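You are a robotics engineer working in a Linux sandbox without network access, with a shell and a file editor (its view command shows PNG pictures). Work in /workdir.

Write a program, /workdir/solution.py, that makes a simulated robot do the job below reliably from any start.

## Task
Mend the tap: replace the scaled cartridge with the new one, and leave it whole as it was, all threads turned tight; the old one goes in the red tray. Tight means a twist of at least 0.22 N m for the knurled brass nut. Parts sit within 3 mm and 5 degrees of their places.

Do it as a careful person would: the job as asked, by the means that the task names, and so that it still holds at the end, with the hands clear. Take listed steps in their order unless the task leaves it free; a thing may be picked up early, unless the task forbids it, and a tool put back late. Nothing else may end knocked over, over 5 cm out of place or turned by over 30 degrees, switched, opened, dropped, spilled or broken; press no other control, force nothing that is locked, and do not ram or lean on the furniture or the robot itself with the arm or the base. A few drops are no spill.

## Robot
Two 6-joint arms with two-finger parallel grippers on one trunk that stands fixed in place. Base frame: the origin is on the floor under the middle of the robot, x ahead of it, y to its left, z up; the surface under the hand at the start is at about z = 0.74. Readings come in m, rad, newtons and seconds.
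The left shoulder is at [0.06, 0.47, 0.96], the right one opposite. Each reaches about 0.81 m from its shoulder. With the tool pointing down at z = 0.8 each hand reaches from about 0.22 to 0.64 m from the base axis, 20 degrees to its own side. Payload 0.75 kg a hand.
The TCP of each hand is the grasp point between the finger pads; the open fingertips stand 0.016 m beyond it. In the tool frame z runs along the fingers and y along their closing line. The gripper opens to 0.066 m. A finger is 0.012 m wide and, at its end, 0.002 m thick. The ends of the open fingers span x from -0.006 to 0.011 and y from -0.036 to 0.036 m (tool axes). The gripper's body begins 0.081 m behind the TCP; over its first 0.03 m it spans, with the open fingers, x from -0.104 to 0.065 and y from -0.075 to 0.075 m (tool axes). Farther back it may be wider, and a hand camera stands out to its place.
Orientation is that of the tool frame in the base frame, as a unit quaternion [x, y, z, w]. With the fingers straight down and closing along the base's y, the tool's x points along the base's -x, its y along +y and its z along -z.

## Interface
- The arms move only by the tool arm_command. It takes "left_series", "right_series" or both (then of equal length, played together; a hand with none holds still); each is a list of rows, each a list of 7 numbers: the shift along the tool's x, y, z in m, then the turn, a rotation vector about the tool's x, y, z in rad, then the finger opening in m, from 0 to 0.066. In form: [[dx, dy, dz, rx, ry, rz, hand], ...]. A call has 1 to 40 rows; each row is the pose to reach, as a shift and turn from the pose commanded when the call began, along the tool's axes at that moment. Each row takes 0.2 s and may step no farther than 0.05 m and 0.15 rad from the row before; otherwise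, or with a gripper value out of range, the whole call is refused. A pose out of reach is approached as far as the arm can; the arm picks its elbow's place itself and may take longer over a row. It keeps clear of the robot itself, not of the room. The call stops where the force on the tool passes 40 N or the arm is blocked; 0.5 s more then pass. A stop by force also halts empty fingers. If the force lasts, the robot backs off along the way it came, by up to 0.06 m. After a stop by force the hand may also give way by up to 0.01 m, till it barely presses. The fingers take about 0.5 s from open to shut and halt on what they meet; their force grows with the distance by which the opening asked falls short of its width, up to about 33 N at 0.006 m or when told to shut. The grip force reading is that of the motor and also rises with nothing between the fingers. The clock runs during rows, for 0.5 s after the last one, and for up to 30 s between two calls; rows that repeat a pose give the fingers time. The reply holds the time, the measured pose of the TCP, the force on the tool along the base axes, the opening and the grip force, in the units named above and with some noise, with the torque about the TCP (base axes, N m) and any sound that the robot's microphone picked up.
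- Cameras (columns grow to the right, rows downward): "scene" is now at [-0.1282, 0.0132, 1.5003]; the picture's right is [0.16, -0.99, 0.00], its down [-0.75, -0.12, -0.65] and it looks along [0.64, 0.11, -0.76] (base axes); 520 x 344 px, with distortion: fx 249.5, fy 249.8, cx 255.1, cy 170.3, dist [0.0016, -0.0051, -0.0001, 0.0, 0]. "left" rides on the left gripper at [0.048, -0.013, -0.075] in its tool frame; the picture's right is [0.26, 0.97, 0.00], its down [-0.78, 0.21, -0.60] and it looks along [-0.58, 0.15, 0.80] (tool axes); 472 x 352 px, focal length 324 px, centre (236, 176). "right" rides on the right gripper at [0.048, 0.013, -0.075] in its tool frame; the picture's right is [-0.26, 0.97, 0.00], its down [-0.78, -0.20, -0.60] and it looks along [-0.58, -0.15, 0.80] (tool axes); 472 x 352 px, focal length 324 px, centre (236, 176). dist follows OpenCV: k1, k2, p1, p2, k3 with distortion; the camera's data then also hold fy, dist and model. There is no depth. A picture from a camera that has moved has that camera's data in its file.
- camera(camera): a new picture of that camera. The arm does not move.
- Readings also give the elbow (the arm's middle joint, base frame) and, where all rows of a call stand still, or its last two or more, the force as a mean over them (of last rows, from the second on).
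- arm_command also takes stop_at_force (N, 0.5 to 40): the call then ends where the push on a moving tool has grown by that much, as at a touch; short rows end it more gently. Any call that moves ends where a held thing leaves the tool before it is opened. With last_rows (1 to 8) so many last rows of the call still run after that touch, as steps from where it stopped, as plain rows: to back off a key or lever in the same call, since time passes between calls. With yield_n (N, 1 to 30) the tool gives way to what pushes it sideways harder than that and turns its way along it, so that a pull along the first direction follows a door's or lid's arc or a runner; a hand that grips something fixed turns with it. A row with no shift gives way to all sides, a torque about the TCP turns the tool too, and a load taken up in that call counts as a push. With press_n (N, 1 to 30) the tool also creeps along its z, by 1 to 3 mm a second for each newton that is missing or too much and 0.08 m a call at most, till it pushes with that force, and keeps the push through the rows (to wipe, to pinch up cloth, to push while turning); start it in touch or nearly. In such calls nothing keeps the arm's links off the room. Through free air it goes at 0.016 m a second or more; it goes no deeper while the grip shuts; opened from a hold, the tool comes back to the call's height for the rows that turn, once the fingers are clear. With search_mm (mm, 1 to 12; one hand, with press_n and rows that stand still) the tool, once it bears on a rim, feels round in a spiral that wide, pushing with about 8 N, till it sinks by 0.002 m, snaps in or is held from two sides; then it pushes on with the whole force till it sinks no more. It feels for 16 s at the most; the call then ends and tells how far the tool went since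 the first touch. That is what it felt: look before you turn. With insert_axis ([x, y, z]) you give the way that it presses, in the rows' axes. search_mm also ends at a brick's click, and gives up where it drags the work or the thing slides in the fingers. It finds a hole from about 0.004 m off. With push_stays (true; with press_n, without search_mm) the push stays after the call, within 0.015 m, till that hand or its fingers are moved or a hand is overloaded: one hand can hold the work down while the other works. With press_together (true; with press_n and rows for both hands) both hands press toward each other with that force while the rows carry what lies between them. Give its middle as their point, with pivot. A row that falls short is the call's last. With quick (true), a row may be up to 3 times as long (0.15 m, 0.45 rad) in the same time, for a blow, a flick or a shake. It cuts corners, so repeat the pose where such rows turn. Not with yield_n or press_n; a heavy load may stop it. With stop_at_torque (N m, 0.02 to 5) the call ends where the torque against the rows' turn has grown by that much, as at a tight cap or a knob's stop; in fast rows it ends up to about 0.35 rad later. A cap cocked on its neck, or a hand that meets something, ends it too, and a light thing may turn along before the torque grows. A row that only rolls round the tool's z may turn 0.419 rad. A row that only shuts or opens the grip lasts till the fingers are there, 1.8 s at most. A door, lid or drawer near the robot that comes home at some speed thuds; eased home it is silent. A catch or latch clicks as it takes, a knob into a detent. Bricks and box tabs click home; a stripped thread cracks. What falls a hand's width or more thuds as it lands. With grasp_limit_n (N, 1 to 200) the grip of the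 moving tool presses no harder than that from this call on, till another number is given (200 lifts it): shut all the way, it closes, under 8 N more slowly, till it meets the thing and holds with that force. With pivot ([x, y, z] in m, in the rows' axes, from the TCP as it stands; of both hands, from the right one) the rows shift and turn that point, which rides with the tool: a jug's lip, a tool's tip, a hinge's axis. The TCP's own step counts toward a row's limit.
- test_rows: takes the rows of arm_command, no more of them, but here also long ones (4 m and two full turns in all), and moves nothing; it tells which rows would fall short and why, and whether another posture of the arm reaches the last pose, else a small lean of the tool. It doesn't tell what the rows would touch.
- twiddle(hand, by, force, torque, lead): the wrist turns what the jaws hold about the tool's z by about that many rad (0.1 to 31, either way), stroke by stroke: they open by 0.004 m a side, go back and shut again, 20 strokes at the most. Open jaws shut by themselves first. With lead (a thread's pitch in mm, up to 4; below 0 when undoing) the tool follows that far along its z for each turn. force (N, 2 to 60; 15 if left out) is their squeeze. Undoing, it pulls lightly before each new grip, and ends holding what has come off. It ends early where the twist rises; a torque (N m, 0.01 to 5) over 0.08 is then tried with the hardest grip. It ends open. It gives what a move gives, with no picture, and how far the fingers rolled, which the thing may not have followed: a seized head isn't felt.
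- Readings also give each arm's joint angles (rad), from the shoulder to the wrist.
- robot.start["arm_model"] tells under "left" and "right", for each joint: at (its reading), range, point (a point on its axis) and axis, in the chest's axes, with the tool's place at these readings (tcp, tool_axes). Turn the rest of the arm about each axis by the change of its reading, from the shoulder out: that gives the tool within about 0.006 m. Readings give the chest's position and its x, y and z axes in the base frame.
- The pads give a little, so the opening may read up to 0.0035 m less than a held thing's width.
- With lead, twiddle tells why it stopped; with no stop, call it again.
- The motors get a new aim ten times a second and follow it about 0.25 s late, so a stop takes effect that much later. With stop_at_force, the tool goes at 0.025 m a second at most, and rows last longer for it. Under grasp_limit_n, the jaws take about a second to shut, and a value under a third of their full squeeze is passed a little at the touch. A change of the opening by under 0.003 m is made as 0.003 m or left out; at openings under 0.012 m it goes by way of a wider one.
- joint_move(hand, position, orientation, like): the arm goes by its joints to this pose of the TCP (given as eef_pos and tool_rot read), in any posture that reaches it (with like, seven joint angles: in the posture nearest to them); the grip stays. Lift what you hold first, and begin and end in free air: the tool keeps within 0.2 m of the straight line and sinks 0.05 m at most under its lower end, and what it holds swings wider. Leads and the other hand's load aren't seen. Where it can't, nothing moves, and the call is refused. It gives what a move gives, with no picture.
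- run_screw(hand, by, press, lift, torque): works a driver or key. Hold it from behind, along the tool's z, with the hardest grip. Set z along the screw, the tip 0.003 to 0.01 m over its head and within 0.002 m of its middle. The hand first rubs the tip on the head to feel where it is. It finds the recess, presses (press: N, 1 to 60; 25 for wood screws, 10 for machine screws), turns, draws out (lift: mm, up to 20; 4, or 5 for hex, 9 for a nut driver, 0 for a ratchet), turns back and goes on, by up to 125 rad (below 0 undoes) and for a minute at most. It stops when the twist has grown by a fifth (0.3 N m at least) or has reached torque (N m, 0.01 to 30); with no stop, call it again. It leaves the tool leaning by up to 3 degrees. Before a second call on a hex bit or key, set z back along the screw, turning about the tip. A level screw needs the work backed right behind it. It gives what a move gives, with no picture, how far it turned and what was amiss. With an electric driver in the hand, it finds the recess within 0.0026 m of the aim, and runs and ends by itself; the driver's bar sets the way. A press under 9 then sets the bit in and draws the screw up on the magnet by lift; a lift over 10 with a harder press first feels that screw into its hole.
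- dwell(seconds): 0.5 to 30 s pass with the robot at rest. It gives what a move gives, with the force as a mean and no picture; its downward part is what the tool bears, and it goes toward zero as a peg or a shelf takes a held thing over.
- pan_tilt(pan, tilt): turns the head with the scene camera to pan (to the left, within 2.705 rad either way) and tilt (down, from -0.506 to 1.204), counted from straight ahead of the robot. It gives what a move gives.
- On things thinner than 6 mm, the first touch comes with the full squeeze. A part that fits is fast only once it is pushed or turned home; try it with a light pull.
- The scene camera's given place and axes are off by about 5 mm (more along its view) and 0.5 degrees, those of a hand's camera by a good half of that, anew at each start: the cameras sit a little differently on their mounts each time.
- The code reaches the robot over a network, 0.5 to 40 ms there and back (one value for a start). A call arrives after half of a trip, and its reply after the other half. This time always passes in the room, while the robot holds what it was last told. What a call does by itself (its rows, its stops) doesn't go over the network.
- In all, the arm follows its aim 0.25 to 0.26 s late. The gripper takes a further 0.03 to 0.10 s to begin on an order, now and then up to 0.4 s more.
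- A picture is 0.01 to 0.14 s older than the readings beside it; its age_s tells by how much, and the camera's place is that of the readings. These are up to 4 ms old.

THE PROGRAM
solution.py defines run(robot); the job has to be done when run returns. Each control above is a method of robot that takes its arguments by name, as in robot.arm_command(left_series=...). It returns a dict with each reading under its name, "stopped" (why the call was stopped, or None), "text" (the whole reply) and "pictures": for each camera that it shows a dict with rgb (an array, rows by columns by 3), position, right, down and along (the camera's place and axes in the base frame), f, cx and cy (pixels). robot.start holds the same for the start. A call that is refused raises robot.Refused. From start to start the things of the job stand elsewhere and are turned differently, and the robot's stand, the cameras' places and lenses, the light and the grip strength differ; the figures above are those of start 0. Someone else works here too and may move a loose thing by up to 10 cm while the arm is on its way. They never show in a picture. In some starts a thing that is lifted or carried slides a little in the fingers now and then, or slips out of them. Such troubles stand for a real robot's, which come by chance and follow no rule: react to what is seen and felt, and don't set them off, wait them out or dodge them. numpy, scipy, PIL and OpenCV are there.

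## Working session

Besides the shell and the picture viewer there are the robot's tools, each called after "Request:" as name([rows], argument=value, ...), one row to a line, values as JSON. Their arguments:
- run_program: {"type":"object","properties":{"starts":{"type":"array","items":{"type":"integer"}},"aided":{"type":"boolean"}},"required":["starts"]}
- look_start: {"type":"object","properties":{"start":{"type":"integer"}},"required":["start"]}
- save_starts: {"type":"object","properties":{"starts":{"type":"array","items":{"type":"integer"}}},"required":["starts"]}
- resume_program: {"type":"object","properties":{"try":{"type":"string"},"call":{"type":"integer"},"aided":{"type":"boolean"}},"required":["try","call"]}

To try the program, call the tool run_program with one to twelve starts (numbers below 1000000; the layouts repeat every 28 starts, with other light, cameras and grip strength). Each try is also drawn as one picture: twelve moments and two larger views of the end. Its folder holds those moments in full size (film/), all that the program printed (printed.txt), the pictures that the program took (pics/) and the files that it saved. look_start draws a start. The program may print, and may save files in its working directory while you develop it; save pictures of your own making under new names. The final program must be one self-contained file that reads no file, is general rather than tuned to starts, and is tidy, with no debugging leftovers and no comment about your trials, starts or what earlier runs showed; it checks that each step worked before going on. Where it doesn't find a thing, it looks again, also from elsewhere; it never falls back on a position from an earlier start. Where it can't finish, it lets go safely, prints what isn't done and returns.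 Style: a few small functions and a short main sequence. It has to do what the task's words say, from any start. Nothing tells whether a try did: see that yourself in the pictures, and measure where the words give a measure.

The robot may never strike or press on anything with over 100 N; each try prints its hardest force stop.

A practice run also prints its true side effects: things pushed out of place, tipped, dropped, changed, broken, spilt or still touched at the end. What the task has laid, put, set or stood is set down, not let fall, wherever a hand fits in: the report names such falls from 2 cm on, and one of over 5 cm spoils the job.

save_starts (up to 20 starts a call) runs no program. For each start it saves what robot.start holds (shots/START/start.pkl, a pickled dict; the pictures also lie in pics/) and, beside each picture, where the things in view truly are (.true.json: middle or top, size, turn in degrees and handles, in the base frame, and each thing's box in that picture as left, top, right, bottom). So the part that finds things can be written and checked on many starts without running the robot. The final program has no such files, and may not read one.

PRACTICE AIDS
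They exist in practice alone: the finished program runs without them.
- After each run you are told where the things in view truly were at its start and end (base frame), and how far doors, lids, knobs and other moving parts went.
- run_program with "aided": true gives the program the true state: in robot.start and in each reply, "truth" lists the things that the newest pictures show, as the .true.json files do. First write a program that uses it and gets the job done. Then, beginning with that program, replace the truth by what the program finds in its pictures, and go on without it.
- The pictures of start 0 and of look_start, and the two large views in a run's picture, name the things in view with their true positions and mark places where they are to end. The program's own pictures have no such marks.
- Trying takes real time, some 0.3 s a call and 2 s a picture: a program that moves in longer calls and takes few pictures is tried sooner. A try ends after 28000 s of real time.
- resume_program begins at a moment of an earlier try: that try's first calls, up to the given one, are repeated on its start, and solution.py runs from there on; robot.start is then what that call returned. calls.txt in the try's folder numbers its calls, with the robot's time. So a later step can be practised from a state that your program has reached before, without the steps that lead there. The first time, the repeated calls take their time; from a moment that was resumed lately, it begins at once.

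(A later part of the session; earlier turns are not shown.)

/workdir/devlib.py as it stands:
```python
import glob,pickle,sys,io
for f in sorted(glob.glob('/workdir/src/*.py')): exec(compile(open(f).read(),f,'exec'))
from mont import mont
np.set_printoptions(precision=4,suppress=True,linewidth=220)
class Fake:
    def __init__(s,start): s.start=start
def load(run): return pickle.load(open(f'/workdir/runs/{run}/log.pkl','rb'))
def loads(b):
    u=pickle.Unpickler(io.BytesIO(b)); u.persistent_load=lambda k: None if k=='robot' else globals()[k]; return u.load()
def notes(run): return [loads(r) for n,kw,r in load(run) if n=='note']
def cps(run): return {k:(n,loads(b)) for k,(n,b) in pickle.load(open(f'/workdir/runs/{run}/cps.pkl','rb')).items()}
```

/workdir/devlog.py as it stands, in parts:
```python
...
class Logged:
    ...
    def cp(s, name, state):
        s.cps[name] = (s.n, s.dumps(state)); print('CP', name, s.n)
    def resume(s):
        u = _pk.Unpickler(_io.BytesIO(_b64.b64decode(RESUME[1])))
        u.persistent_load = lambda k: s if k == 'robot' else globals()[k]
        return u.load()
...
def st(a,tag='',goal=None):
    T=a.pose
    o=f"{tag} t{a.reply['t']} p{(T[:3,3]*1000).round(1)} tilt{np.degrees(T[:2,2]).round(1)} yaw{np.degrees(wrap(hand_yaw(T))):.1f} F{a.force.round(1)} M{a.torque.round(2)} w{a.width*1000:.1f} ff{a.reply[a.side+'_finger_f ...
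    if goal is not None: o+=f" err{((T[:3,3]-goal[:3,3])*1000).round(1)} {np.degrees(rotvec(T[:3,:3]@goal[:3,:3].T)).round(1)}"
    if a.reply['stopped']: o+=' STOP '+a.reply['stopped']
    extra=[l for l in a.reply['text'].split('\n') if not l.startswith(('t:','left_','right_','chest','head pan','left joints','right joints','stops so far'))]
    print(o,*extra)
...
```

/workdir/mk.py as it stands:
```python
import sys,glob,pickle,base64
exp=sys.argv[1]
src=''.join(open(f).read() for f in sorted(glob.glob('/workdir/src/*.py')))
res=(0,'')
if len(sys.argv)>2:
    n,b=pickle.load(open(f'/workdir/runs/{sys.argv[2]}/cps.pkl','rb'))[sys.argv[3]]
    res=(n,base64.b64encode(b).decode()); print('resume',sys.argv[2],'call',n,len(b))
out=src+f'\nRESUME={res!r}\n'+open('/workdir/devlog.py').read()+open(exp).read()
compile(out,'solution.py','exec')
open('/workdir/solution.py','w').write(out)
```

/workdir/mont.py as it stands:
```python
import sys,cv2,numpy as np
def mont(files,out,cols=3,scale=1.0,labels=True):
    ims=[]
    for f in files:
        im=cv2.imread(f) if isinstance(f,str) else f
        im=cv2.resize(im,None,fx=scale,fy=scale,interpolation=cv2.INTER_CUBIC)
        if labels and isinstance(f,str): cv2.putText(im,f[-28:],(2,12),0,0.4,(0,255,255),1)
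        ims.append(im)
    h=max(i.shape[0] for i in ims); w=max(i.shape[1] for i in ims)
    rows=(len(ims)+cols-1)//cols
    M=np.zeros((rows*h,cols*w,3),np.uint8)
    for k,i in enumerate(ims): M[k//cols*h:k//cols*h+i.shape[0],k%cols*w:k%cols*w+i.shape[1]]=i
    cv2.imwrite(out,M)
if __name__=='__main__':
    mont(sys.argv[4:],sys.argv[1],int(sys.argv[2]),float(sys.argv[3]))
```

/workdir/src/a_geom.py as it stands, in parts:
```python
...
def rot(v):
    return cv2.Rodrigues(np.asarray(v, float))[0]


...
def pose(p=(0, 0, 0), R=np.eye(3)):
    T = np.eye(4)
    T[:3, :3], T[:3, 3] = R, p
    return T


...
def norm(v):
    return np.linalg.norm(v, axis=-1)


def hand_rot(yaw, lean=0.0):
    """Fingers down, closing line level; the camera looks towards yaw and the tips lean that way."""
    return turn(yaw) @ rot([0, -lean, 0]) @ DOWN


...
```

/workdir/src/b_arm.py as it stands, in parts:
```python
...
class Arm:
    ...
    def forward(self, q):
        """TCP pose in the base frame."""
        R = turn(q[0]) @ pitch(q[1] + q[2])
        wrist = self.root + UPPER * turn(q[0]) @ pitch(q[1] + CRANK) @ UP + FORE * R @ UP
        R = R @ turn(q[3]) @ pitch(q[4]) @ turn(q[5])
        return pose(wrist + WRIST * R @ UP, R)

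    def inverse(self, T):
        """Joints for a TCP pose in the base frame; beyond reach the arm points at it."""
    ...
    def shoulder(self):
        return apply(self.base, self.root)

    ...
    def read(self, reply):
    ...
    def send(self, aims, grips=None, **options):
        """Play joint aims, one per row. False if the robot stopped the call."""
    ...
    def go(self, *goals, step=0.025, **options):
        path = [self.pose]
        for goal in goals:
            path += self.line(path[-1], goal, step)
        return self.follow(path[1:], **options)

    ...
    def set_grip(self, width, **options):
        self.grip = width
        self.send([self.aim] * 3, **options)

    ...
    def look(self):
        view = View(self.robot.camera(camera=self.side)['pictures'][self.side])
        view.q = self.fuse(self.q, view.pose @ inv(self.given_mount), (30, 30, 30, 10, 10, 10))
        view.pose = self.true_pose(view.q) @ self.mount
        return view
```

Request:
run_program(starts=[0,9,1], aided=true)

```text
start 0: the program ran to its end; ended at 59 s after 46 calls; force stops 0; side effects: none; picture: runs/010_start0/film.png
truly, at the start (base frame, m): new cartridge middle [0.29, -0.004, 0.774], turned 75.0 degrees; chrome shroud middle [0.412, 0.03, 0.831], turned -90.0 degrees; tap lever middle [0.378, 0.03, 0.866], turned -90.0 degrees; red tray top [0.349, 0.229, 0.744], turned -123.0 degrees; red tray middle [0.349, 0.229, 0.752], turned -123.0 degrees; leaflet middle [0.634, 0.014, 0.873], turned -97.0 degrees
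truly, at the end (base frame, m): new cartridge middle [0.29, -0.004, 0.774], turned 75.0 degrees; chrome shroud middle [0.412, 0.03, 0.831], turned -90.0 degrees; tap lever middle [0.378, 0.03, 0.866], turned -90.0 degrees; red tray top [0.349, 0.229, 0.744], turned -123.0 degrees; leaflet middle [0.634, 0.014, 0.873], turned -97.0 degrees; red tray middle [0.349, 0.229, 0.752], turned -123.0 degrees
[0.408 0.024 0.74 ] 0.0
calib left 5 73.0 0.1716359149727028 [ 0.04  0.16 -0.38  0.17 -0.23  2.47] [-0.0035 -0.0013 -0.0047] [0.4141 0.031  0.7461]
CP cal 15
go t24.2 p[ -0.6   0.2 190.2] tilt[-0.1  0.1] yaw-0.0 F[-0.7 -0.8  2.8] M[0.22 0.08 0.02] w66.1 ff0.0 err[-0.6  0.2  0.2] [ 0.1  0.1 -0. ]
settle False 5 t29.7 p[ -0.6  -0.3 198.4] tilt[ 0.3 -0.3] yaw-0.0 F[ 11.4 -14.1   0.1] M[0.17 0.1  0.  ] w66.1 ff0.1 err[-0.6 -0.3  8.4] [-0.3 -0.3 -0. ]
go t30.9 p[  0.5  -1.3 172.2] tilt[-0.  -0.1] yaw-0.1 F[ 2.9 -2.8  4.6] M[ 0.24  0.2  -0.01] w66.1 ff0.1 err[ 0.5 -1.3  2.2] [-0.1  0.  -0.1]
settle False 5 t36.4 p[ -0.2   1.2 170.5] tilt[0.1 0.1] yaw0.2 F[ 3.5 -5.3 -2.7] M[ 0.13  0.24 -0.03] w66.1 ff0.1 err[-0.2  1.2  0.5] [ 0.1 -0.1  0.2]
go t37.3 p[ -0.3  -0.3 189.6] tilt[-0.2  0.2] yaw-0.0 F[-14.5  17.8  -4.4] M[-0.18 -0.22  0.06] w66.1 ff0.0 err[-0.3 -0.3 -0.4] [ 0.2  0.2 -0. ]
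settle False 5 t42.9 p[  1.3  -0.2 189.8] tilt[-0.  -0.3] yaw0.0 F[ 2.1 -3.1  4.5] M[ 0.3   0.08 -0.04] w66.1 ff0.1 err[ 1.3 -0.2 -0.2] [-0.3  0.   0. ]
go t44.6 p[-100.1   -1.9  190. ] tilt[-0.1  0. ] yaw0.3 F[ 10.4 -16.4   1. ] M[0.23 0.2  0.03] w66.1 ff0.0 err[-0.1 -1.9  0. ] [0.  0.1 0.3]
settle True 3 t47.9 p[-100.2   -0.2  189.9] tilt[0. 0.] yaw0.1 F[ 6.6 -9.5 -1.3] M[ 0.28  0.08 -0.02] w66.1 ff0.0 err[-0.2 -0.2 -0.1] [ 0.  -0.   0.1]
go t49.6 p[  0.9   0.5 189.7] tilt[0.  0.1] yaw0.1 F[-14.8  18.   -5.1] M[-0.25 -0.15  0.  ] w66.1 ff0.1 err[ 0.9  0.5 -0.3] [ 0.1 -0.   0.1]
settle True 2 t51.9 p[ -0.1  -0.2 190.1] tilt[-0.1  0. ] yaw-0.0 F[-3.8  4.7 -1.6] M[-0.02 -0.15 -0.01] w66.1 ff0.0 err[-0.1 -0.2  0.1] [ 0.   0.1 -0. ]
go t53.0 p[  1.1  -0.4 165.7] tilt[ 0.2 -0.1] yaw0.3 F[ 15.3 -18.5   0.9] M[0.14 0.07 0.05] w66.1 ff0.0 err[ 1.1 -0.4  0.7] [-0.1 -0.2  0.3]
settle False 5 t58.5 p[ -0.9  -0.2 161. ] tilt[-0.1 -0. ] yaw0.3 F[ 15.7 -19.2   1. ] M[0.25 0.21 0.  ] w66.1 ff0.1 err[-0.9 -0.2 -4. ] [-0.   0.1  0.3]
CP above 46

start 9: the program ran to its end; ended at 60 s after 48 calls; force stops 0; side effects: none; picture: runs/010_start9/film.png
truly, at the start (base frame, m): new cartridge middle [0.411, -0.146, 0.774], turned 159.0 degrees; chrome shroud middle [0.462, 0.03, 0.831], turned -90.0 degrees; tap lever middle [0.428, 0.03, 0.866], turned -90.0 degrees; red tray top [0.349, 0.233, 0.744], turned -95.0 degrees; red tray middle [0.349, 0.233, 0.752], turned -95.0 degrees; valve head middle [0.467, 0.47, 0.767], turned -90.0 degrees; valve head middle [0.387, 0.51, 0.767], turned -90.0 degrees; leaflet middle [0.681, 0.11, 0.873], turned -98.0 degrees; thermometer middle [0.557, 0.48, 0.76], turned -90.0 degrees
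truly, at the end (base frame, m): new cartridge middle [0.411, -0.146, 0.774], turned 159.0 degrees; chrome shroud middle [0.462, 0.03, 0.831], turned -90.0 degrees; tap lever middle [0.428, 0.03, 0.866], turned -90.0 degrees; red tray top [0.349, 0.233, 0.744], turned -95.0 degrees; leaflet middle [0.681, 0.11, 0.873], turned -98.0 degrees; red tray middle [0.349, 0.233, 0.752], turned -95.0 degrees
[0.464 0.028 0.74 ] 0.0
calib left 6 74.16666666666667 0.22976270844671953 [ 0.02 -0.27 -0.47 -3.86  1.46  0.17] [-0.0013 -0.0005  0.0043] [0.449  0.0189 0.7478]
CP cal 17
go t25.2 p[ -1.1   0.1 190.7] tilt[10.1 -0.1] yaw0.1 F[-14.   16.8  -3.3] M[-0.22 -0.12 -0.02] w65.9 ff0.1 err[-1.1  0.1  0.7] [-0.1  0.2  0.1]
settle True 4 t29.7 p[ -0.1   0.4 189.8] tilt[10.2  0.2] yaw0.0 F[-12.3  16.   -3.1] M[-0.25 -0.11 -0.06] w65.9 ff0.0 err[-0.1  0.4 -0.2] [0.2 0.1 0. ]
go t30.6 p[ -0.6  -0.8 170.7] tilt[ 8.1 -0.3] yaw0.1 F[-2.2  2.1  2.9] M[0.16 0.05 0.07] w65.9 ff0.0 err[-0.6 -0.8  0.7] [-0.3 -0.1  0.1]
settle True 1 t31.8 p[  0.4   0.1 169.9] tilt[ 8.1 -0.2] yaw-0.3 F[-0.7  1.4  1.8] M[-0.14 -0.    0.04] w65.9 ff0.1 err[ 0.4  0.1 -0.1] [-0.2 -0.1 -0.3]
go t33.0 p[  0.4   0.4 193.4] tilt[10.2 -0.1] yaw0.1 F[ 0.2  0.1 -5.4] M[-0.23 -0.12 -0.07] w65.9 ff0.0 err[0.4 0.4 3.4] [-0.1  0.   0.1]
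settle False 5 t38.6 p[  0.7   0.6 186.9] tilt[10.2 -0.2] yaw0.2 F[ 17.3 -20.3   2.8] M[0.23 0.09 0.01] w65.9 ff0.1 err[ 0.7  0.6 -3.1] [-0.2  0.   0.2]
go t40.3 p[-99.4  -0.4 190.4] tilt[0.1 0.1] yaw-0.2 F[ 12.3 -16.5   1.3] M[0.21 0.1  0.02] w65.9 ff0.1 err[ 0.6 -0.4  0.4] [ 0.1 -0.1 -0.2]
settle False 5 t46.0 p[-99.4  -0.5 189.4] tilt[ 0.1 -0.4] yaw-0.0 F[ 10.2 -16.1   1.9] M[0.24 0.09 0.03] w65.9 ff0.1 err[ 0.6 -0.5 -0.6] [-0.4 -0.1 -0. ]
go t47.5 p[ -0.3   0.3 190.6] tilt[10.2  0.1] yaw0.1 F[-13.5  16.4  -3.4] M[-0.22 -0.11 -0.06] w65.9 ff0.1 err[-0.3  0.3  0.6] [0.1 0.  0.1]
settle False 5 t53.3 p[  0.3   0.3 205.5] tilt[11.  -0.6] yaw0.2 F[ 14.7 -17.    1.5] M[0.19 0.18 0.06] w65.9 ff0.1 err[ 0.3  0.3 15.5] [-0.7 -0.7  0.2]
go t54.8 p[  0.3  -0.7 165.6] tilt[ 7.1 -0.2] yaw-0.2 F[-3.4  2.6  2.1] M[0.19 0.05 0.05] w65.9 ff0.0 err[ 0.3 -0.7  0.6] [-0.2 -0.2 -0.2]
settle False 5 t60.4 p[  1.3  -0.3 162.5] tilt[ 6.8 -0. ] yaw-0.0 F[-9.2  9.4 -1. ] M[-0.14 -0.17 -0.08] w65.9 ff0.1 err[ 1.3 -0.3 -2.5] [-0.  0. -0.]
CP above 48

start 1: the program ran to its end; ended at 62 s after 47 calls; force stops 0; side effects: none; picture: runs/010_start1/film.png
truly, at the start (base frame, m): new cartridge middle [0.313, -0.123, 0.774], turned -94.0 degrees; chrome shroud middle [0.412, -0.02, 0.831], turned -90.0 degrees; tap lever middle [0.378, -0.02, 0.866], turned -90.0 degrees; red tray top [0.324, 0.133, 0.744], turned -67.0 degrees; red tray middle [0.324, 0.133, 0.752], turned -67.0 degrees; leaflet middle [0.653, -0.033, 0.873], turned -96.0 degrees; valve head middle [0.417, 0.42, 0.767], turned -90.0 degrees; valve head middle [0.337, 0.46, 0.767], turned -90.0 degrees; thermometer middle [0.507, 0.43, 0.76], turned -90.0 degrees
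truly, at the end (base frame, m): new cartridge middle [0.313, -0.123, 0.774], turned -94.0 degrees; chrome shroud middle [0.412, -0.02, 0.831], turned -90.0 degrees; tap lever middle [0.378, -0.02, 0.866], turned -90.0 degrees; red tray top [0.324, 0.133, 0.744], turned -67.0 degrees; red tray middle [0.324, 0.133, 0.752], turned -67.0 degrees; leaflet middle [0.653, -0.033, 0.873], turned -96.0 degrees; valve head middle [0.337, 0.46, 0.767], turned -90.0 degrees; valve head middle [0.417, 0.42, 0.767], turned -90.0 degrees; valve head middle [0.417, 0.5, 0.767], turned -90.0 degrees; air vent middle [0.507, 0.5, 0.783], turned -90.0 degrees; thermometer middle [0.507, 0.43, 0.76], turned -90.0 degrees; drilled block middle [0.507, 0.465, 0.751], turned -90.0 degrees
[ 0.416 -0.024  0.74 ] 0.0
calib right 5 73.6 0.17274333454222843 [-0.06  0.13 -0.15  1.26  0.16  1.1 ] [-0.0012  0.0002 -0.0068] [ 0.4082 -0.0169  0.744 ]
CP cal 15
go t25.9 p[ -0.4  -0.8 190. ] tilt[ 0.1 -0.3] yaw-0.3 F[-13.1 -19.1  -3.9] M[ 0.22 -0.09  0.07] w65.9 ff0.0 err[-0.4 -0.8 -0. ] [-0.3 -0.1 -0.3]
settle False 5 t32.0 p[  0.7   0.9 188.6] tilt[-0.3  0.2] yaw-0.0 F[5.7 8.1 3.4] M[-0.25  0.12 -0.03] w65.9 ff0.0 err[ 0.7  0.9 -1.4] [ 0.2  0.3 -0. ]
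go t32.9 p[  0.7  -0.5 170.8] tilt[0.2 0.1] yaw-0.1 F[16.9 21.1  1.6] M[-0.11  0.19  0.03] w65.9 ff0.1 err[ 0.7 -0.5  0.8] [ 0.1 -0.2 -0.1]
settle False 5 t38.6 p[ -0.6   1.1 163.6] tilt[-0.2  0.1] yaw0.2 F[1.8 3.3 4.5] M[-0.21  0.07 -0.02] w65.9 ff0.0 err[-0.6  1.1 -6.4] [0.1 0.2 0.2]
go t39.8 p[ -0.8   0.  184.7] tilt[-0.3 -0.3] yaw0.0 F[-13.1 -15.3  -3.9] M[ 0.24 -0.1   0.05] w65.9 ff0.1 err[-0.8  0.  -5.3] [-0.3  0.3  0. ]
settle False 5 t45.5 p[ -2.1  -0.7 195.4] tilt[-0.2  0.1] yaw0.1 F[-1.2  0.  -6.4] M[ 0.1  -0.2  -0.03] w65.9 ff0.1 err[-2.1 -0.7  5.4] [0.1 0.2 0.1]
go t47.1 p[-99.2   0.2 190.8] tilt[0.1 0.2] yaw0.1 F[ 9.3 16.2  0.6] M[-0.19  0.13 -0.01] w65.9 ff0.1 err[0.8 0.2 0.8] [ 0.2 -0.1  0.1]
settle True 1 t48.2 p[-100.4   -0.   190.1] tilt[0.1 0.1] yaw0.1 F[ 7.8 14.1  0.7] M[-0.19  0.13  0.02] w65.9 ff0.0 err[-0.4 -0.   0.1] [ 0.1 -0.1  0.1]
go t50.1 p[  0.6   0.5 188.9] tilt[ 0.1 -0.2] yaw0.1 F[-13.1 -17.4  -4.6] M[ 0.17 -0.12 -0.01] w65.9 ff0.1 err[ 0.6  0.5 -1.1] [-0.2 -0.1  0.1]
settle False 5 t55.8 p[ -1.6  -2.4 184.6] tilt[-0.7 -1.2] yaw0.1 F[-12.6 -17.4  -4.9] M[ 0.18 -0.08 -0.01] w65.9 ff0.0 err[-1.6 -2.4 -5.4] [-1.2  0.7  0.1]
go t56.7 p[ -0.3   0.5 166.5] tilt[0.  0.3] yaw-0.2 F[15.4 20.7  1.5] M[-0.26  0.1   0.05] w65.9 ff0.0 err[-0.3  0.5  1.5] [ 0.3 -0.  -0.2]
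settle False 5 t62.5 p[ -0.5   0.9 165. ] tilt[0.2 0.3] yaw0.1 F[-0.9 -1.8 -3.8] M[-0.21  0.07 -0.05] w65.9 ff0.1 err[-0.5  0.9  0. ] [ 0.3 -0.2  0.1]
CP above 47
```

```bash
cd /workdir && cat > t3.py <<'EOF'
from devlib import *
run=sys.argv[1]; L=load(run); n0,arms=cps(run)['cal']; a=min(arms,key=lambda a:norm(a.shoulder[:2]))
C=a.forward(a.aim); q=a.q; aim=a.aim
for n,kw,r in [l for l in L if l[0]!='note'][n0+1:]:
    if n!='arm_command': continue
    row=kw[a.side+'_series'][-1]; C=C@pose(row[:3],rot(row[3:6])); new=a.inverse(C); a.read(r)
    print(len(kw[a.side+'_series']),'daim',((new-aim)*1000).round(1),'dq',((a.q-q)*1000).round(1),'lag',((new-a.q)*1000).round(1), a.force.round(1)); q=a.q; aim=new
EOF
OMP_NUM_THREADS=1 python3 t3.py 010_start0;OMP_NUM_THREADS=1 python3 t3.py 010_start1
```

```text
7 daim [ 245.7  331.3 -465.5  -46.5  200.5  137.9] dq [ 239.8  291.1 -457.   -39.2  200.3  137.6] lag [  3.3  -5.8 -12.2  -3.    0.4   3.7] [-0.7 -0.8  2.8]
3 daim [  0.8   0.   10.7   0.  -11.2  -0. ] dq [ 1.9  2.5  0.3 -1.2 -4.1  1.9] lag [ 2.2 -8.3 -1.8 -1.8 -6.7  1.8] [-6.3  7.4  0.5]
3 daim [ -6.1  -0.  -14.   -0.   12.5  -0. ] dq [-1.   0.7 -2.7 -0.7  2.   2.3] lag [ -2.8  -9.  -13.1  -1.2   3.8  -0.5] [-6.2  8.2 -0.7]
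3 daim [  0.    0.   -2.6   6.2   3.6 -10.3] dq [  0.2   8.8 -26.   -0.4  20.3  -7.3] lag [ -3.  -17.8  10.2   5.4 -12.9  -3.5] [-13.4  18.9  -5. ]
3 daim [ -0.    0.   16.7   1.5 -11.3  10.2] dq [ -1.4  -1.   29.8   6.5 -22.2   3.1] lag [ -1.6 -16.8  -2.9   0.5  -2.1   3.6] [ 6.3 -8.1  4.7]
3 daim [  6.  -53.9 -15.9  -9.3  13.1  -0. ] dq [ -0.  -19.  -13.9  -4.8  13.9  -0.3] lag [  4.4 -51.8  -5.   -4.   -2.9   3.9] [ 11.4 -14.1   0.1]
3 daim [ -0.7  48.5  92.2   1.5 -86.2   0.1] dq [  0.8  10.1  68.5  -0.9 -71.7   2. ] lag [  2.9 -13.4  18.7  -1.6 -17.3   2.1] [ 2.9 -2.8  4.6]
3 daim [ 0.5 -0.   7.7  0.   0.  -0. ] dq [ -0.4  -1.1  28.2   0.  -17.8  -0.2] lag [  3.8 -12.3  -1.7  -1.7   0.4   2.2] [-4.4  3.3  0.7]
3 daim [  0.8 -52.  -16.6  -0.   13.1   0. ] dq [  1.7  -5.1 -17.1  -0.6  19.    1.8] lag [  2.9 -59.2  -1.2  -1.   -5.5   0.5] [ 3.5 -4.8 -4.8]
3 daim [ -5.8  -0.   18.    6.3 -19.8  -9.3] dq [ -0.5  -4.   14.1   4.2 -19.9  -8.6] lag [ -2.5 -55.1   2.7   1.   -5.4  -0.2] [ 16.3 -20.4   1.7]
3 daim [-0.5  0.   1.6 -7.5  9.3 12.3] dq [-0.4 -4.8  9.2 -4.9 -0.6 11.7] lag [ -2.5 -50.4  -4.9  -1.6   4.6   0.3] [ 15.2 -19.4   1.8]
3 daim [  0.   -0.    1.1   6.9 -13.6 -12.4] dq [ 0.1 -0.2  0.1  4.6  0.5 -9.2] lag [ -2.7 -50.2  -3.9   0.7  -9.5  -2.9] [ 3.5 -5.3 -2.7]
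2 daim [  0.   57.5 -98.8  -5.7  90.5   9.5] dq [  -0.7   19.7 -100.6   -3.3   85.9    3. ] lag [ -2.  -12.4  -2.1  -1.6  -5.    3.6] [-14.5  17.8  -4.4]
3 daim [ 5.5 -0.  -1.2 -0.   1.2 -0. ] dq [ 1.6  0.   3.1 -2.3 -3.   2.9] lag [  2.  -12.4  -6.4   0.7  -0.8   0.7] [ 4.9 -7.2  4.3]
3 daim [-5.9  0.  -4.2  7.8  4.1 -9.1] dq [-0.6  0.1 -6.6  5.2  6.  -0.1] lag [ -3.4 -12.5  -4.    3.3  -2.8  -8.4] [-5.4  7.  -0.4]
3 daim [-0.6  0.  12.  -6.8 -9.6 -2.6] dq [ -2.2  -0.6  19.   -1.1 -15.6 -11.8] lag [ -1.8 -11.9 -11.   -2.4   3.2   0.9] [ 6.1 -7.9  4.3]
3 daim [  6.6 -51.3 -15.5   0.   12.7  15.8] dq [  2.   -4.5 -34.5  -0.3  28.4  11.6] lag [  2.8 -58.7   8.   -2.1 -12.5   5.1] [ 12.6 -15.8   1. ]
3 daim [ -0.   51.2  26.6   0.  -21.3  -8.9] dq [  2.3   0.1  27.4  -3.6 -27.5   0. ] lag [ 0.6 -7.6  7.2  1.5 -6.2 -3.9] [ 2.1 -3.1  4.5]
6 daim [-159.5 -328.1  509.4   -1.  -224.9 -155.6] dq [-158.  -282.1  507.8    1.7 -220.7 -162.3] lag [ -0.9 -53.6   8.8  -1.3 -10.4   2.8] [ 10.4 -16.4   1. ]
3 daim [ 6.6 -0.   1.   6.2 14.6 12.7] dq [ 3.4 -6.5 11.1  2.1 -1.1 12.4] lag [  2.3 -47.   -1.3   2.8   5.2   3.1] [  7.7 -14.4   0.4]
3 daim [ -6.8   0.    0.    0.  -12.1 -12.8] dq [-1.7 -0.8  1.   0.1  0.4 -1.8] lag [ -2.8 -46.3  -2.3   2.8  -7.3  -7.9] [ 2.7 -3.3 -3.9]
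3 daim [ 0.   0.  -0.  -0.  -5.9 -4.5] dq [-0.9  0.4  0.1 -0.6 -5.9 -6.9] lag [ -1.9 -46.6  -2.4   3.3  -7.3  -5.5] [ 6.6 -9.5 -1.3]
6 daim [ 159.   328.1 -528.1   -1.2  241.3  165.1] dq [ 155.9  290.1 -521.7    1.3  232.8  155.2] lag [ 1.3 -8.6 -8.7  0.8  1.2  4.3] [-14.8  18.   -5.1]
3 daim [-6.3  0.  -0.8 -6.6  1.6  0. ] dq [-2.1 -0.1  8.3 -1.7 -5.5  3.8] lag [ -2.9  -8.5 -17.7  -4.1   8.3   0.4] [ 3.7 -3.6  3.7]
3 daim [ 5.9 -0.  -8.7  0.   6.9 -9.5] dq [ 1.   0.3 -9.8 -1.4  7.3 -2.8] lag [  2.   -8.8 -16.7  -2.6   8.   -6.2] [-3.8  4.7 -1.6]
3 daim [   0.4  -51.   112.9    6.6 -104.6    2.9] dq [  0.3  -7.3  95.1   3.2 -93.6  -4.5] lag [  2.1 -52.6   1.1   0.7  -3.    1.1] [ 15.3 -18.5   0.9]
3 daim [-5.5  0.   2.2 -6.6 11.  11. ] dq [-0.4 -2.3  7.7 -1.   1.2 10.4] lag [ -3.  -50.3  -4.4  -4.8   6.8   1.7] [ 15.6 -18.2   0. ]
3 daim [  0.    0.  -11.3   0.   -9.9 -12.5] dq [ -1.4   0.9 -11.8  -4.9   2.8  -7.3] lag [ -1.6 -51.1  -3.9   0.1  -5.9  -3.5] [  8.1 -10.7  -2. ]
3 daim [ 6.6 -0.  18.7  8.8 -3.1  0. ] dq [ 1.6 -0.2 12.1  8.1 -4.7 -2. ] lag [  3.4 -50.9   2.7   0.8  -4.3  -1.5] [ 14.8 -19.    1.1]
3 daim [ -0.   -0.  -12.8  -8.5   9.1   9.8] dq [  1.6   0.3 -13.9  -4.5  14.2   9.1] lag [  1.9 -51.3   3.8  -3.3  -9.4  -0.8] [ 7.2 -9.1 -0.5]
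3 daim [ -6.7   0.   20.1   0.  -20.1 -12.2] dq [ -2.7  -1.1  25.8  -0.9 -25.9 -11.7] lag [ -2.1 -50.1  -1.9  -2.4  -3.6  -1.3] [ 15.7 -19.2   1. ]
15 daim [ 172.7  560.  -860.2  -47.7  367.1 1874.8] dq [ 167.1  516.8 -833.1  -48.2  353.6 1877.5] lag [  1.2  -1.5 -21.8   2.5   5.8  -2.4] [-13.1 -19.1  -3.9]
3 daim [ -6.1   0.   -0.    9.4 -12.3 -12.1] dq [ -0.1  13.9 -22.4   7.7   4.2  -9.2] lag [ -4.8 -15.4   0.6   4.1 -10.7  -5.3] [-13.9 -17.7  -3.7]
3 daim [-1.3  0.  -4.  -7.5 18.7 10.1] dq [-3.3  0.2  8.1 -0.2 -0.1  2.5] lag [ -2.8 -15.6 -11.5  -3.2   8.1   2.3] [0.4 1.  0.8]
3 daim [  7.    0.  -12.3  -2.3  11.   -0. ] dq [ 0.6  0.4 -1.5 -2.7  7.2  2.1] lag [  3.6 -16.  -22.3  -2.8  11.9   0.2] [-2.2 -3.7 -2. ]
3 daim [  1.5   0.  -11.8   0.    4.5   0. ] dq [  3.5   0.  -21.   -2.8  13.5   0.5] lag [  1.6 -16.1 -13.1   0.    2.9  -0.3] [5.8 6.1 2.4]
3 daim [ -6.9  -0.   18.6   7.6 -16.6   0. ] dq [ -4.   -0.4  14.1   8.5 -18.8  -2.3] lag [ -1.3 -15.7  -8.6  -0.9   5.1   2. ] [5.7 8.1 3.4]
2 daim [  5.8 -61.3 115.2  -7.2 -94.    2. ] dq [  0.9 -29.5 116.2  -6.9 -90.    2. ] lag [  3.6 -47.5  -9.7  -1.2   1.1   2. ] [16.9 21.1  1.6]
3 daim [ 1.1  0.   2.5  6.2 -2.   0. ] dq [ 1.4  0.  -0.8  2.8  4.2  2. ] lag [  3.3 -47.5  -6.4   2.3  -5.1   0.1] [-2.4 -4.1 -5.6]
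3 daim [-0.   0.   3.2 -6.3 -6.1 -9.9] dq [ 0.2  0.4 -5.2  0.4 -4.7 -7.6] lag [  3.2 -47.9   2.1  -4.5  -6.5  -2.3] [11.4 14.2  2.3]
3 daim [-5.5  0.   7.7 -1.7  0.  10.8] dq [ -0.4  -3.2  22.6  -5.4 -13.6   3.9] lag [ -2.  -44.7 -12.9  -0.7   7.1   4.7] [15.5 20.   1.2]
3 daim [  0.    0.  -18.6   8.2  15.7   0. ] dq [  0.    1.2 -24.3   4.1  25.4   4.8] lag [ -2.  -45.9  -7.2   3.4  -2.5  -0. ] [-3.5 -4.8 -5.1]
3 daim [ -0.   51.4  13.5  -0.  -15.7 -10.9] dq [  0.6   8.9  17.7   3.3 -24.8  -6.9] lag [ -2.6  -3.4 -11.4   0.1   6.6  -4.1] [1.8 3.3 4.5]
3 daim [  -0.6    9.9 -113.9   -6.4   96.7    9.9] dq [  0.   14.5 -98.2  -2.8  90.1   2.8] lag [ -3.2  -8.  -27.   -3.6  13.2   3.1] [-13.1 -15.3  -3.9]
3 daim [ -0.7 -51.1  -8.5   0.    5.5   0. ] dq [ -0.5   0.7 -33.   -1.6  21.6   2.2] lag [ -3.5 -59.8  -2.5  -2.   -3.    0.9] [-0.6  0.2 -6.5]
3 daim [  0.   49.   18.7   0.  -12.6  -9. ] dq [ -0.9  -0.8  16.3  -0.9 -17.8  -9.1] lag [ -2.6 -10.1  -0.1  -1.1   2.3   1.1] [2.4 4.9 4.5]
3 daim [  5.7   0.  -10.9   6.3  16.2  13.3] dq [-0.1  2.4 -7.4  3.8 15.9  8.8] lag [  3.2 -12.5  -3.6   1.4   2.5   5.6] [-13.2 -18.8  -4. ]
3 daim [  0.7  -0.   11.7  -7.2 -12.2  -8.7] dq [  2.    4.5  10.3  -5.9 -10.5  -2. ] lag [  1.8 -16.9  -2.1   0.1   0.9  -1.2] [6.5 6.3 3.7]
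3 daim [ -6.1 -52.3 -15.5   8.1  12.2   0. ] dq [ -0.1 -18.3  -0.1   6.5  10.3   0.2] lag [ -4.2 -50.9 -17.4   1.8   2.8  -1.4] [-1.2  0.  -6.4]
5 daim [ 158.7 -300.9  588.4   -7.2 -277.4  157.5] dq [ 151.2 -305.8  574.3   -3.7 -272.8  150.9] lag [  3.3 -46.   -3.3  -1.8  -1.8   5.2] [ 9.3 16.2  0.6]
3 daim [0.8 0.  2.5 0.  0.  0. ] dq [ 1.7 -2.6  6.7 -0.1 -4.   1.9] lag [  2.4 -43.4  -7.5  -1.7   2.2   3.3] [ 7.8 14.1  0.7]
6 daim [-159.   355.3 -586.6   -0.   268.4 -159.7] dq [-153.1  324.7 -590.5   -2.7  270.  -154. ] lag [ -3.4 -12.8  -3.6   1.    0.6  -2.4] [-13.1 -17.4  -4.6]
3 daim [-0.8  0.  -3.4  8.1  6.1  0. ] dq [-2.4  0.3 -0.3  9.6  2.  -2.8] lag [ -1.8 -13.1  -6.7  -0.5   4.7   0.4] [-7.7 -9.3 -1.7]
3 daim [  6.2  -0.   -3.7 -10.4   4.6  10.2] dq [ 0.3 -0.7 11.9 -7.5 -4.   9.4] lag [  4.1 -12.4 -22.2  -3.5  13.3   1.2] [6.9 8.7 4.1]
3 daim [  1.2 -50.8  -5.6   6.2   1.4 -12.2] dq [  1.1  -6.9 -26.4  -1.2  19.3 -11.4] lag [  4.1 -56.3  -1.4   3.9  -4.6   0.4] [-0.6 -1.3 -4.9]
3 daim [ -0.   52.8  22.7   2.2 -19.7  12.4] dq [  0.1   4.   17.5   4.4 -20.4  10.4] lag [ 4.  -7.5  3.8  1.7 -4.   2.4] [2.7 3.3 3.9]
3 daim [  0.    0.    0.   -6.7  12.6 -11.3] dq [ 0.7  7.5  3.9 -5.5 15.  -5.7] lag [  3.3 -15.1  -0.1   0.5  -6.4  -3.2] [-12.6 -17.4  -4.9]
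2 daim [  -6.6  -64.7  115.     5.6 -111.6    7.5] dq [  -0.9  -33.4  124.1    6.5 -119.3    3.6] lag [ -2.4 -46.3  -9.3  -0.4   1.3   0.7] [15.4 20.7  1.5]
3 daim [ 0.  -0.   4.8 -7.6 -3.5 -9.3] dq [-0.3 -0.8 -3.4 -5.3  4.9 -9.7] lag [ -2.1 -45.5  -1.1  -2.7  -7.2   1.2] [ 6.3  8.3 -1. ]
3 daim [ 5.5  0.   9.5  7.2 -9.5 13.8] dq [-0.2 -0.2  7.   3.5 -8.2  9.4] lag [  3.6 -45.3   1.5   1.1  -8.4   5.5] [ 9.9 12.6  0. ]
3 daim [ 0.6  0.   3.1  0.  -1.8 -8.9] dq [ 0.2  0.7  7.8  3.7 -7.5 -3.4] lag [  4.  -46.   -3.2  -2.7  -2.7   0.1] [15.  18.2  1.5]
3 daim [ -0.   -0.  -15.6  -9.3  14.5  -0. ] dq [  2.   -0.3  -4.9 -11.5  10.5   0.4] lag [  2.1 -45.7 -13.9  -0.5   1.3  -0.3] [ 5.6  8.1 -1.9]
3 daim [ -6.3   0.   -0.   10.9 -12.3   0. ] dq [-0.1  0.3 -0.8  7.5 -6.2  0.1] lag [ -4.1 -46.  -13.1   2.9  -4.9  -0.4] [-0.9 -1.8 -3.8]
```

```bash
cd /workdir && cat > exp2.py <<'EOF'
def main(robot):
    arms=robot.resume(); a=min(arms,key=lambda a:norm(a.shoulder[:2]))
    a.go(pose([-0.02,0.02,0.19],hand_rot(0)),pose([-0.005,0.005,0.19],hand_rot(0)))
    def trial(tag,d,n):
        print(tag); q0=a.q; a0=a.aim
        for k in range(n):
            a.send([a.aim+np.array(d)]*3); print(((a.aim-a0)*1000).round(1),((a.q-q0)*1000).round(1),((a.aim-a.q)*1000).round(1))
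    trial('radial',[0,0.002,-0.004,0,0.002,0],16)
    trial('wrist',[0,0,0,0,0.002,0],12)
    trial('still',[0,0,0,0,0,0],4)
    trial('waist',[0.001,0,0,0,0,0],14)
EOF
python3 mk.py exp2.py 010_start0 above
```

```text
resume 010_start0 call 46 8530
```

Request:
resume_program(try="010_start0", call=46, aided=true)

```text
start 0: the program ran to its end; ended at 111 s after 47 calls; force stops 0; side effects: none; picture: runs/011_start0/film.png
truly, at the start (base frame, m): new cartridge middle [0.29, -0.004, 0.774], turned 75.0 degrees; chrome shroud middle [0.412, 0.03, 0.831], turned -90.0 degrees; tap lever middle [0.378, 0.03, 0.866], turned -90.0 degrees; red tray top [0.349, 0.229, 0.744], turned -123.0 degrees; red tray middle [0.349, 0.229, 0.752], turned -123.0 degrees; leaflet middle [0.634, 0.014, 0.873], turned -97.0 degrees
truly, at the end (base frame, m): new cartridge middle [0.29, -0.004, 0.774], turned 75.0 degrees; chrome shroud middle [0.412, 0.03, 0.831], turned -90.0 degrees; tap lever middle [0.378, 0.03, 0.866], turned -90.0 degrees; red tray top [0.349, 0.229, 0.744], turned -123.0 degrees; leaflet middle [0.634, 0.014, 0.873], turned -97.0 degrees; red tray middle [0.349, 0.229, 0.752], turned -123.0 degrees
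. 0.] [-0.  -0.2  0.4 -0.   0.2 -0. ] [ -0.7  -5.3 -12.1   1.    9.1  -3.8]
[ 0.  0.  0.  0. 10.  0.] [-0.  -0.2  0.4 -0.   0.2 -0. ] [ -0.7  -5.3 -12.1   1.   11.1  -3.8]
[ 0.  0.  0.  0. 12.  0.] [  0.2   9.7 -17.5  -0.3  23.7   0.1] [ -0.9 -15.3   5.8   1.3 -10.3  -3.9]
[ 0.  0.  0.  0. 14.  0.] [  0.2   9.7 -17.5  -0.3  23.7   0.1] [ -0.9 -15.3   5.8   1.3  -8.3  -3.9]
[ 0.  0.  0.  0. 16.  0.] [  0.2   9.7 -17.5  -0.3  23.7   0.1] [ -0.9 -15.3   5.8   1.3  -6.3  -3.9]
[ 0.  0.  0.  0. 18.  0.] [ -0.2   8.8 -10.9   0.2  22.1  -0.1] [ -0.6 -14.3  -0.9   0.8  -2.8  -3.7]
[ 0.  0.  0.  0. 20.  0.] [ -0.2   8.9 -10.8   0.2  22.   -0.1] [ -0.6 -14.4  -0.9   0.8  -0.7  -3.7]
[ 0.  0.  0.  0. 22.  0.] [  0.2   9.7 -12.5  -0.2  27.6   0.1] [ -0.9 -15.2   0.8   1.2  -4.3  -3.9]
[ 0.  0.  0.  0. 24.  0.] [  0.2   9.7 -12.5  -0.2  27.6   0.1] [ -0.9 -15.2   0.8   1.2  -2.3  -3.9]
still
[0. 0. 0. 0. 0. 0.] [0. 0. 0. 0. 0. 0.] [ -0.9 -15.2   0.8   1.2  -2.3  -3.9]
[0. 0. 0. 0. 0. 0.] [0. 0. 0. 0. 0. 0.] [ -0.9 -15.2   0.8   1.2  -2.3  -3.9]
[0. 0. 0. 0. 0. 0.] [0. 0. 0. 0. 0. 0.] [ -0.9 -15.2   0.8   1.2  -2.3  -3.9]
[0. 0. 0. 0. 0. 0.] [0. 0. 0. 0. 0. 0.] [ -0.9 -15.2   0.8   1.2  -2.3  -3.9]
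waist
[1. 0. 0. 0. 0. 0.] [ 0.1 -0.1  0.2  0.   0.1  0.1] [ -0.  -15.1   0.6   1.1  -2.4  -4. ]
[2. 0. 0. 0. 0. 0.] [ 0.1 -0.1  0.2  0.   0.1  0.1] [  1.  -15.1   0.6   1.1  -2.4  -4. ]
[3. 0. 0. 0. 0. 0.] [ 0.1 -0.1  0.2  0.   0.1  0.1] [  2.  -15.1   0.6   1.1  -2.4  -4. ]
[4. 0. 0. 0. 0. 0.] [ 2.1 -0.2 -3.9  0.5  9.2 -1.3] [  1.  -15.1   4.7   0.7 -11.5  -2.7]
[5. 0. 0. 0. 0. 0.] [ 2.2 -0.1 -4.1  0.5  9.1 -1.2] [  1.9 -15.1   4.8   0.6 -11.4  -2.7]
[6. 0. 0. 0. 0. 0.] [ 2.2 -0.1 -4.1  0.5  9.1 -1.2] [  2.9 -15.1   4.8   0.6 -11.4  -2.7]
[7. 0. 0. 0. 0. 0.] [ 3.4  0.2 -4.   0.5  8.9 -1.7] [  2.7 -15.4   4.7   0.7 -11.2  -2.2]
[8. 0. 0. 0. 0. 0.] [ 4.3 -0.  -3.5  0.7  8.8 -1.1] [  2.8 -15.2   4.3   0.5 -11.1  -2.8]
[9. 0. 0. 0. 0. 0.] [ 5.8  0.  -3.9  0.6  8.7 -1.5] [  2.3 -15.2   4.7   0.6 -11.   -2.5]
[10.  0.  0.  0.  0.  0.] [ 6.3  0.2 -4.3  0.7  8.8 -1.1] [  2.7 -15.4   5.1   0.4 -11.1  -2.9]
[11.  0.  0.  0.  0.  0.] [ 8.9 -0.1 -3.6 -1.6  7.7 -0.8] [  1.2 -15.1   4.4   2.8 -10.   -3.1]
[12.  0.  0.  0.  0.  0.] [10.8 -0.1 -3.6 -1.5  8.  -0.9] [  0.2 -15.1   4.4   2.6 -10.3  -3.1]
[13.  0.  0.  0.  0.  0.] [10.8 -0.1 -3.6 -1.5  8.  -0.9] [  1.2 -15.1   4.4   2.6 -10.3  -3.1]
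[14.  0.  0.  0.  0.  0.] [13.   0.2 -4.2 -1.4  7.6 -0.7] [  0.  -15.4   5.    2.6  -9.9  -3.2]
```

```bash
cd /workdir && head -36 runs/011_start0/printed.txt
```

```text
radial
[ 0.  2. -4.  0.  2.  0.] [-0.1  0.3 -0.9 -0.   0.7 -0.1] [  1.   -5.3 -16.3   0.9   5.3  -2. ]
[ 0.  4. -8.  0.  4.  0.] [ 0.3  0.7 -2.9 -1.   3.   0.2] [  0.6  -3.7 -18.4   1.9   4.9  -2.3]
[  0.   6. -12.   0.   6.   0.] [  0.2   7.6 -18.5   0.   10.5   0.1] [ 0.7 -8.6 -6.8  0.9 -0.5 -2.2]
[  0.   8. -16.   0.   8.   0.] [  0.2   7.6 -18.5   0.   10.5   0.1] [  0.7  -6.6 -10.8   0.9   1.5  -2.2]
[  0.  10. -20.   0.  10.   0.] [  0.2   7.6 -18.5   0.   10.5   0.1] [  0.7  -4.6 -14.8   0.9   3.5  -2.2]
[  0.  12. -24.   0.  12.   0.] [  0.1   7.6 -18.7   0.   10.5   0.1] [  0.8  -2.6 -18.5   0.9   5.5  -2.2]
[  0.  14. -28.   0.  14.   0.] [  0.1  15.3 -33.1   0.   16.9   0.1] [ 0.8 -8.3 -8.1  0.9  1.1 -2.2]
[  0.  16. -32.   0.  16.   0.] [  0.1  15.3 -33.1   0.   16.9   0.1] [  0.8  -6.3 -12.1   0.9   3.1  -2.2]
[  0.  18. -36.   0.  18.   0.] [  0.1  15.3 -33.1   0.   16.9   0.1] [  0.8  -4.3 -16.1   0.9   5.1  -2.2]
[  0.  20. -40.   0.  20.   0.] [  0.6  16.3 -37.6   0.1  20.8   0.4] [  0.3  -3.3 -15.7   0.8   3.2  -2.5]
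[  0.  22. -44.   0.  22.   0.] [  0.6  16.3 -37.6   0.1  20.8   0.4] [  0.3  -1.3 -19.7   0.8   5.2  -2.5]
[  0.  24. -48.   0.  24.   0.] [  0.6  26.4 -56.    0.1  29.7   0.4] [ 0.4 -9.5 -5.3  0.8 -1.8 -2.4]
[  0.  26. -52.   0.  26.   0.] [  0.6  26.4 -56.    0.1  29.7   0.4] [ 0.4 -7.5 -9.3  0.8  0.2 -2.4]
[  0.  28. -56.   0.  28.   0.] [  0.6  26.4 -56.    0.1  29.7   0.4] [  0.4  -5.5 -13.3   0.8   2.2  -2.4]
[  0.  30. -60.   0.  30.   0.] [  0.6  26.4 -56.    0.1  29.7   0.4] [  0.4  -3.5 -17.3   0.8   4.2  -2.4]
[  0.  32. -64.   0.  32.   0.] [  1.7  30.5 -65.5  -0.1  34.6   1.8] [ -0.8  -5.5 -11.7   1.    1.3  -3.8]
wrist
[0. 0. 0. 0. 2. 0.] [0. 0. 0. 0. 0. 0.] [ -0.8  -5.5 -11.7   1.    3.3  -3.8]
[0. 0. 0. 0. 4. 0.] [-0.  -0.2  0.4 -0.   0.2 -0. ] [ -0.7  -5.3 -12.1   1.    5.1  -3.8]
[0. 0. 0. 0. 6. 0.] [-0.  -0.2  0.4 -0.   0.2 -0. ] [ -0.7  -5.3 -12.1   1.    7.1  -3.8]
[0. 0. 0. 0. 8. 0.] [-0.  -0.2  0.4 -0.   0.2 -0. ] [ -0.7  -5.3 -12.1   1.    9.1  -3.8]
[ 0.  0.  0.  0. 10.  0.] [-0.  -0.2  0.4 -0.   0.2 -0. ] [ -0.7  -5.3 -12.1   1.   11.1  -3.8]
[ 0.  0.  0.  0. 12.  0.] [  0.2   9.7 -17.5  -0.3  23.7   0.1] [ -0.9 -15.3   5.8   1.3 -10.3  -3.9]
[ 0.  0.  0.  0. 14.  0.] [  0.2   9.7 -17.5  -0.3  23.7   0.1] [ -0.9 -15.3   5.8   1.3  -8.3  -3.9]
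[ 0.  0.  0.  0. 16.  0.] [  0.2   9.7 -17.5  -0.3  23.7   0.1] [ -0.9 -15.3   5.8   1.3  -6.3  -3.9]
[ 0.  0.  0.  0. 18.  0.] [ -0.2   8.8 -10.9   0.2  22.1  -0.1] [ -0.6 -14.3  -0.9   0.8  -2.8  -3.7]
[ 0.  0.  0.  0. 20.  0.] [ -0.2   8.9 -10.8   0.2  22.   -0.1] [ -0.6 -14.4  -0.9   0.8  -0.7  -3.7]
[ 0.  0.  0.  0. 22.  0.] [  0.2   9.7 -12.5  -0.2  27.6   0.1] [ -0.9 -15.2   0.8   1.2  -4.3  -3.9]
[ 0.  0.  0.  0. 24.  0.] [  0.2   9.7 -12.5  -0.2  27.6   0.1] [ -0.9 -15.2   0.8   1.2  -2.3  -3.9]
still
[0. 0. 0. 0. 0. 0.] [0. 0. 0. 0. 0. 0.] [ -0.9 -15.2   0.8   1.2  -2.3  -3.9]
[0. 0. 0. 0. 0. 0.] [0. 0. 0. 0. 0. 0.] [ -0.9 -15.2   0.8   1.2  -2.3  -3.9]
[0. 0. 0. 0. 0. 0.] [0. 0. 0. 0. 0. 0.] [ -0.9 -15.2   0.8   1.2  -2.3  -3.9]
[0. 0. 0. 0. 0. 0.] [0. 0. 0. 0. 0. 0.] [ -0.9 -15.2   0.8   1.2  -2.3  -3.9]
waist
```

```bash
cd /workdir && cat > exp2.py <<'EOF'
def main(robot):
    arms=robot.resume(); a=min(arms,key=lambda a:norm(a.shoulder[:2]))
    R=hand_rot(0)
    a.go(pose([0,0,0.185],R)); a.look()
    G=pose([0,0,0.132],R)
    a.go(G,step=0.012); st(a,'down',G); a.look()
    a.set_grip(0.0); st(a,'shut',G); a.look()
    robot.cp('lever_held',arms)
    for z in np.arange(0.136,0.175,0.004):
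        G=pose([0,0,z],R); a.go(G,rest=2); st(a,'pull',G)
    a.look()
    robot.cp('lever_off',arms)
    robot.camera(camera='scene')
    a.go(pose([0,0,0.19],R)); a.look()
    print(a.reply.get('truth'))
EOF
python3 mk.py exp2.py 010_start0 above
```

```text
resume 010_start0 call 46 8530
```

Request:
resume_program(try="010_start0", call=46, aided=true)

```text
start 0: the program ran to its end; ended at 75 s after 20 calls; force stops 0; side effects: monobloc lever is still touched; picture: runs/012_start0/film.png
truly, at the start (base frame, m): new cartridge middle [0.29, -0.004, 0.774], turned 75.0 degrees; chrome shroud middle [0.412, 0.03, 0.831], turned -90.0 degrees; tap lever middle [0.378, 0.03, 0.866], turned -90.0 degrees; red tray top [0.349, 0.229, 0.744], turned -123.0 degrees; red tray middle [0.349, 0.229, 0.752], turned -123.0 degrees; leaflet middle [0.634, 0.014, 0.873], turned -97.0 degrees
truly, at the end (base frame, m): new cartridge middle [0.29, -0.004, 0.774], turned 75.0 degrees; chrome shroud middle [0.412, 0.03, 0.831], turned -90.0 degrees; tap lever middle [0.378, 0.031, 0.923], turned -90.0 degrees; scaled cartridge middle [0.411, 0.03, 0.834], turned -90.0 degrees; red tray top [0.349, 0.229, 0.744], turned -123.0 degrees; leaflet middle [0.634, 0.014, 0.873], turned -97.0 degrees; red tray middle [0.349, 0.229, 0.752], turned -123.0 degrees
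F[  9.9 -13.2  13.7] M[0.37 0.26 0.  ] w46.8 ff33.6 err[ 0.3 -0.4  0.5] [-0.3 -0.1  0.2]
CP lever_held 52
pull t63.6 p[  0.2  -0.6 132.8] tilt[-0.2  0.1] yaw0.2 F[-12.   14.6  -4.9] M[-0.68 -0.17  0.13] w46.8 ff32.8 err[ 0.2 -0.6 -3.2] [0.1 0.2 0.2]
pull t64.7 p[  0.3  -0.4 132.7] tilt[-0.1  0.2] yaw0.2 F[  3.6  -3.8 -11.1] M[-0.6  -0.17  0.12] w46.8 ff33.1 err[ 0.3 -0.4 -7.3] [0.2 0.1 0.2]
pull t65.8 p[  0.1   0.4 140.8] tilt[-0.   0.4] yaw-0.2 F[ 1.   0.8 -8.5] M[-0.29 -0.19 -0.01] w46.8 ff32.4 err[ 0.1  0.4 -3.2] [ 0.4  0.  -0.2] heard: pop
pull t67.0 p[ -0.    0.3 144.1] tilt[-0.2  0.3] yaw0.1 F[ 0.7 -1.6 -7.9] M[-0.19 -0.31 -0.03] w46.8 ff32.9 err[-0.   0.3 -3.9] [0.3 0.2 0.1]
pull t68.1 p[ -0.1   0.9 147.4] tilt[-0.2  0.3] yaw0.1 F[ 1.9 -3.1 -7.4] M[-0.26 -0.12  0.02] w46.8 ff33.0 err[-0.1  0.9 -4.6] [0.3 0.2 0.1]
pull t69.2 p[ -0.3   1.1 151.3] tilt[-0.2  0.3] yaw0.1 F[-0.   0.2 -7.1] M[-0.25 -0.18  0.  ] w46.8 ff33.2 err[-0.3  1.1 -4.7] [0.3 0.2 0.1]
pull t70.3 p[ -0.3   1.  155.8] tilt[-0.2  0.4] yaw0.1 F[ 0.6 -0.7 -7.8] M[-0.22 -0.15  0.04] w46.8 ff33.4 err[-0.3  1.  -4.2] [0.4 0.2 0.1]
pull t71.4 p[ -0.    0.6 160.3] tilt[-0.2  0.3] yaw0.1 F[ 0.1 -0.6 -7.1] M[-0.23 -0.16  0.03] w46.8 ff33.7 err[-0.   0.6 -3.7] [0.3 0.2 0.1]
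pull t72.5 p[  0.1   0.6 165. ] tilt[-0.2  0.3] yaw0.1 F[ 0.6  0.1 -7.5] M[-0.2  -0.15  0.  ] w46.8 ff33.2 err[ 0.1  0.6 -3. ] [0.3 0.2 0.1]
pull t73.6 p[ -0.2  -0.1 172.5] tilt[-0.3  0.1] yaw-0.1 F[-0.9  1.4 -6.8] M[-0.18 -0.22  0.03] w46.8 ff32.7 err[-0.2 -0.1  0.5] [ 0.1  0.3 -0.1]
CP lever_off 63
[{'name': 'new cartridge', 'centre': [0.29, -0.004, 0.774], 'size': [0.035, 0.038, 0.068], 'yaw': 75.0, 'tilt': 0, 'foot_top_z': [0.74, 0.808]}, {'name': 'chrome shroud', 'centre': [0.412, 0.03, 0.831], 'size': [0.052, 0.052, 0.041], 'yaw': -90.0, 'tilt': 0, 'foot_top_z': [0.81, 0.851]}, {'name': 'tap lever', 'centre': [0.378, 0.031, 0.923], 'size': [0.048, 0.116, 0.025], 'yaw': -90.0, 'tilt': 0, 'foot_top_z': [0.91, 0.935]}, {'name': 'scaled cartridge', 'centre': [0.411, 0.03, 0.834], 'size': [0.035, 0.038, 0.068], 'yaw': -90.0, 'tilt': 0, 'foot_top_z': [0.8, 0.868]}, {'name': 'red tray', 'top': [0.349, 0.229, 0.744], 'size': [0.112, 0.092], 'yaw': -123.0}, {'name': 'leaflet', 'centre': [0.634, 0.014, 0.873], 'size': [0.42, 0.193, 0.265], 'yaw': -97.0, 'tilt': 0, 'foot_top_z': [0.74, 1.005]}, {'name': 'red tray', 'centre': [0.349, 0.229, 0.752], 'size': [0.12, 0.1, 0.025], 'yaw': -123.0, 'tilt': 0, 'foot_top_z': [0.74, 0.765]}]
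```

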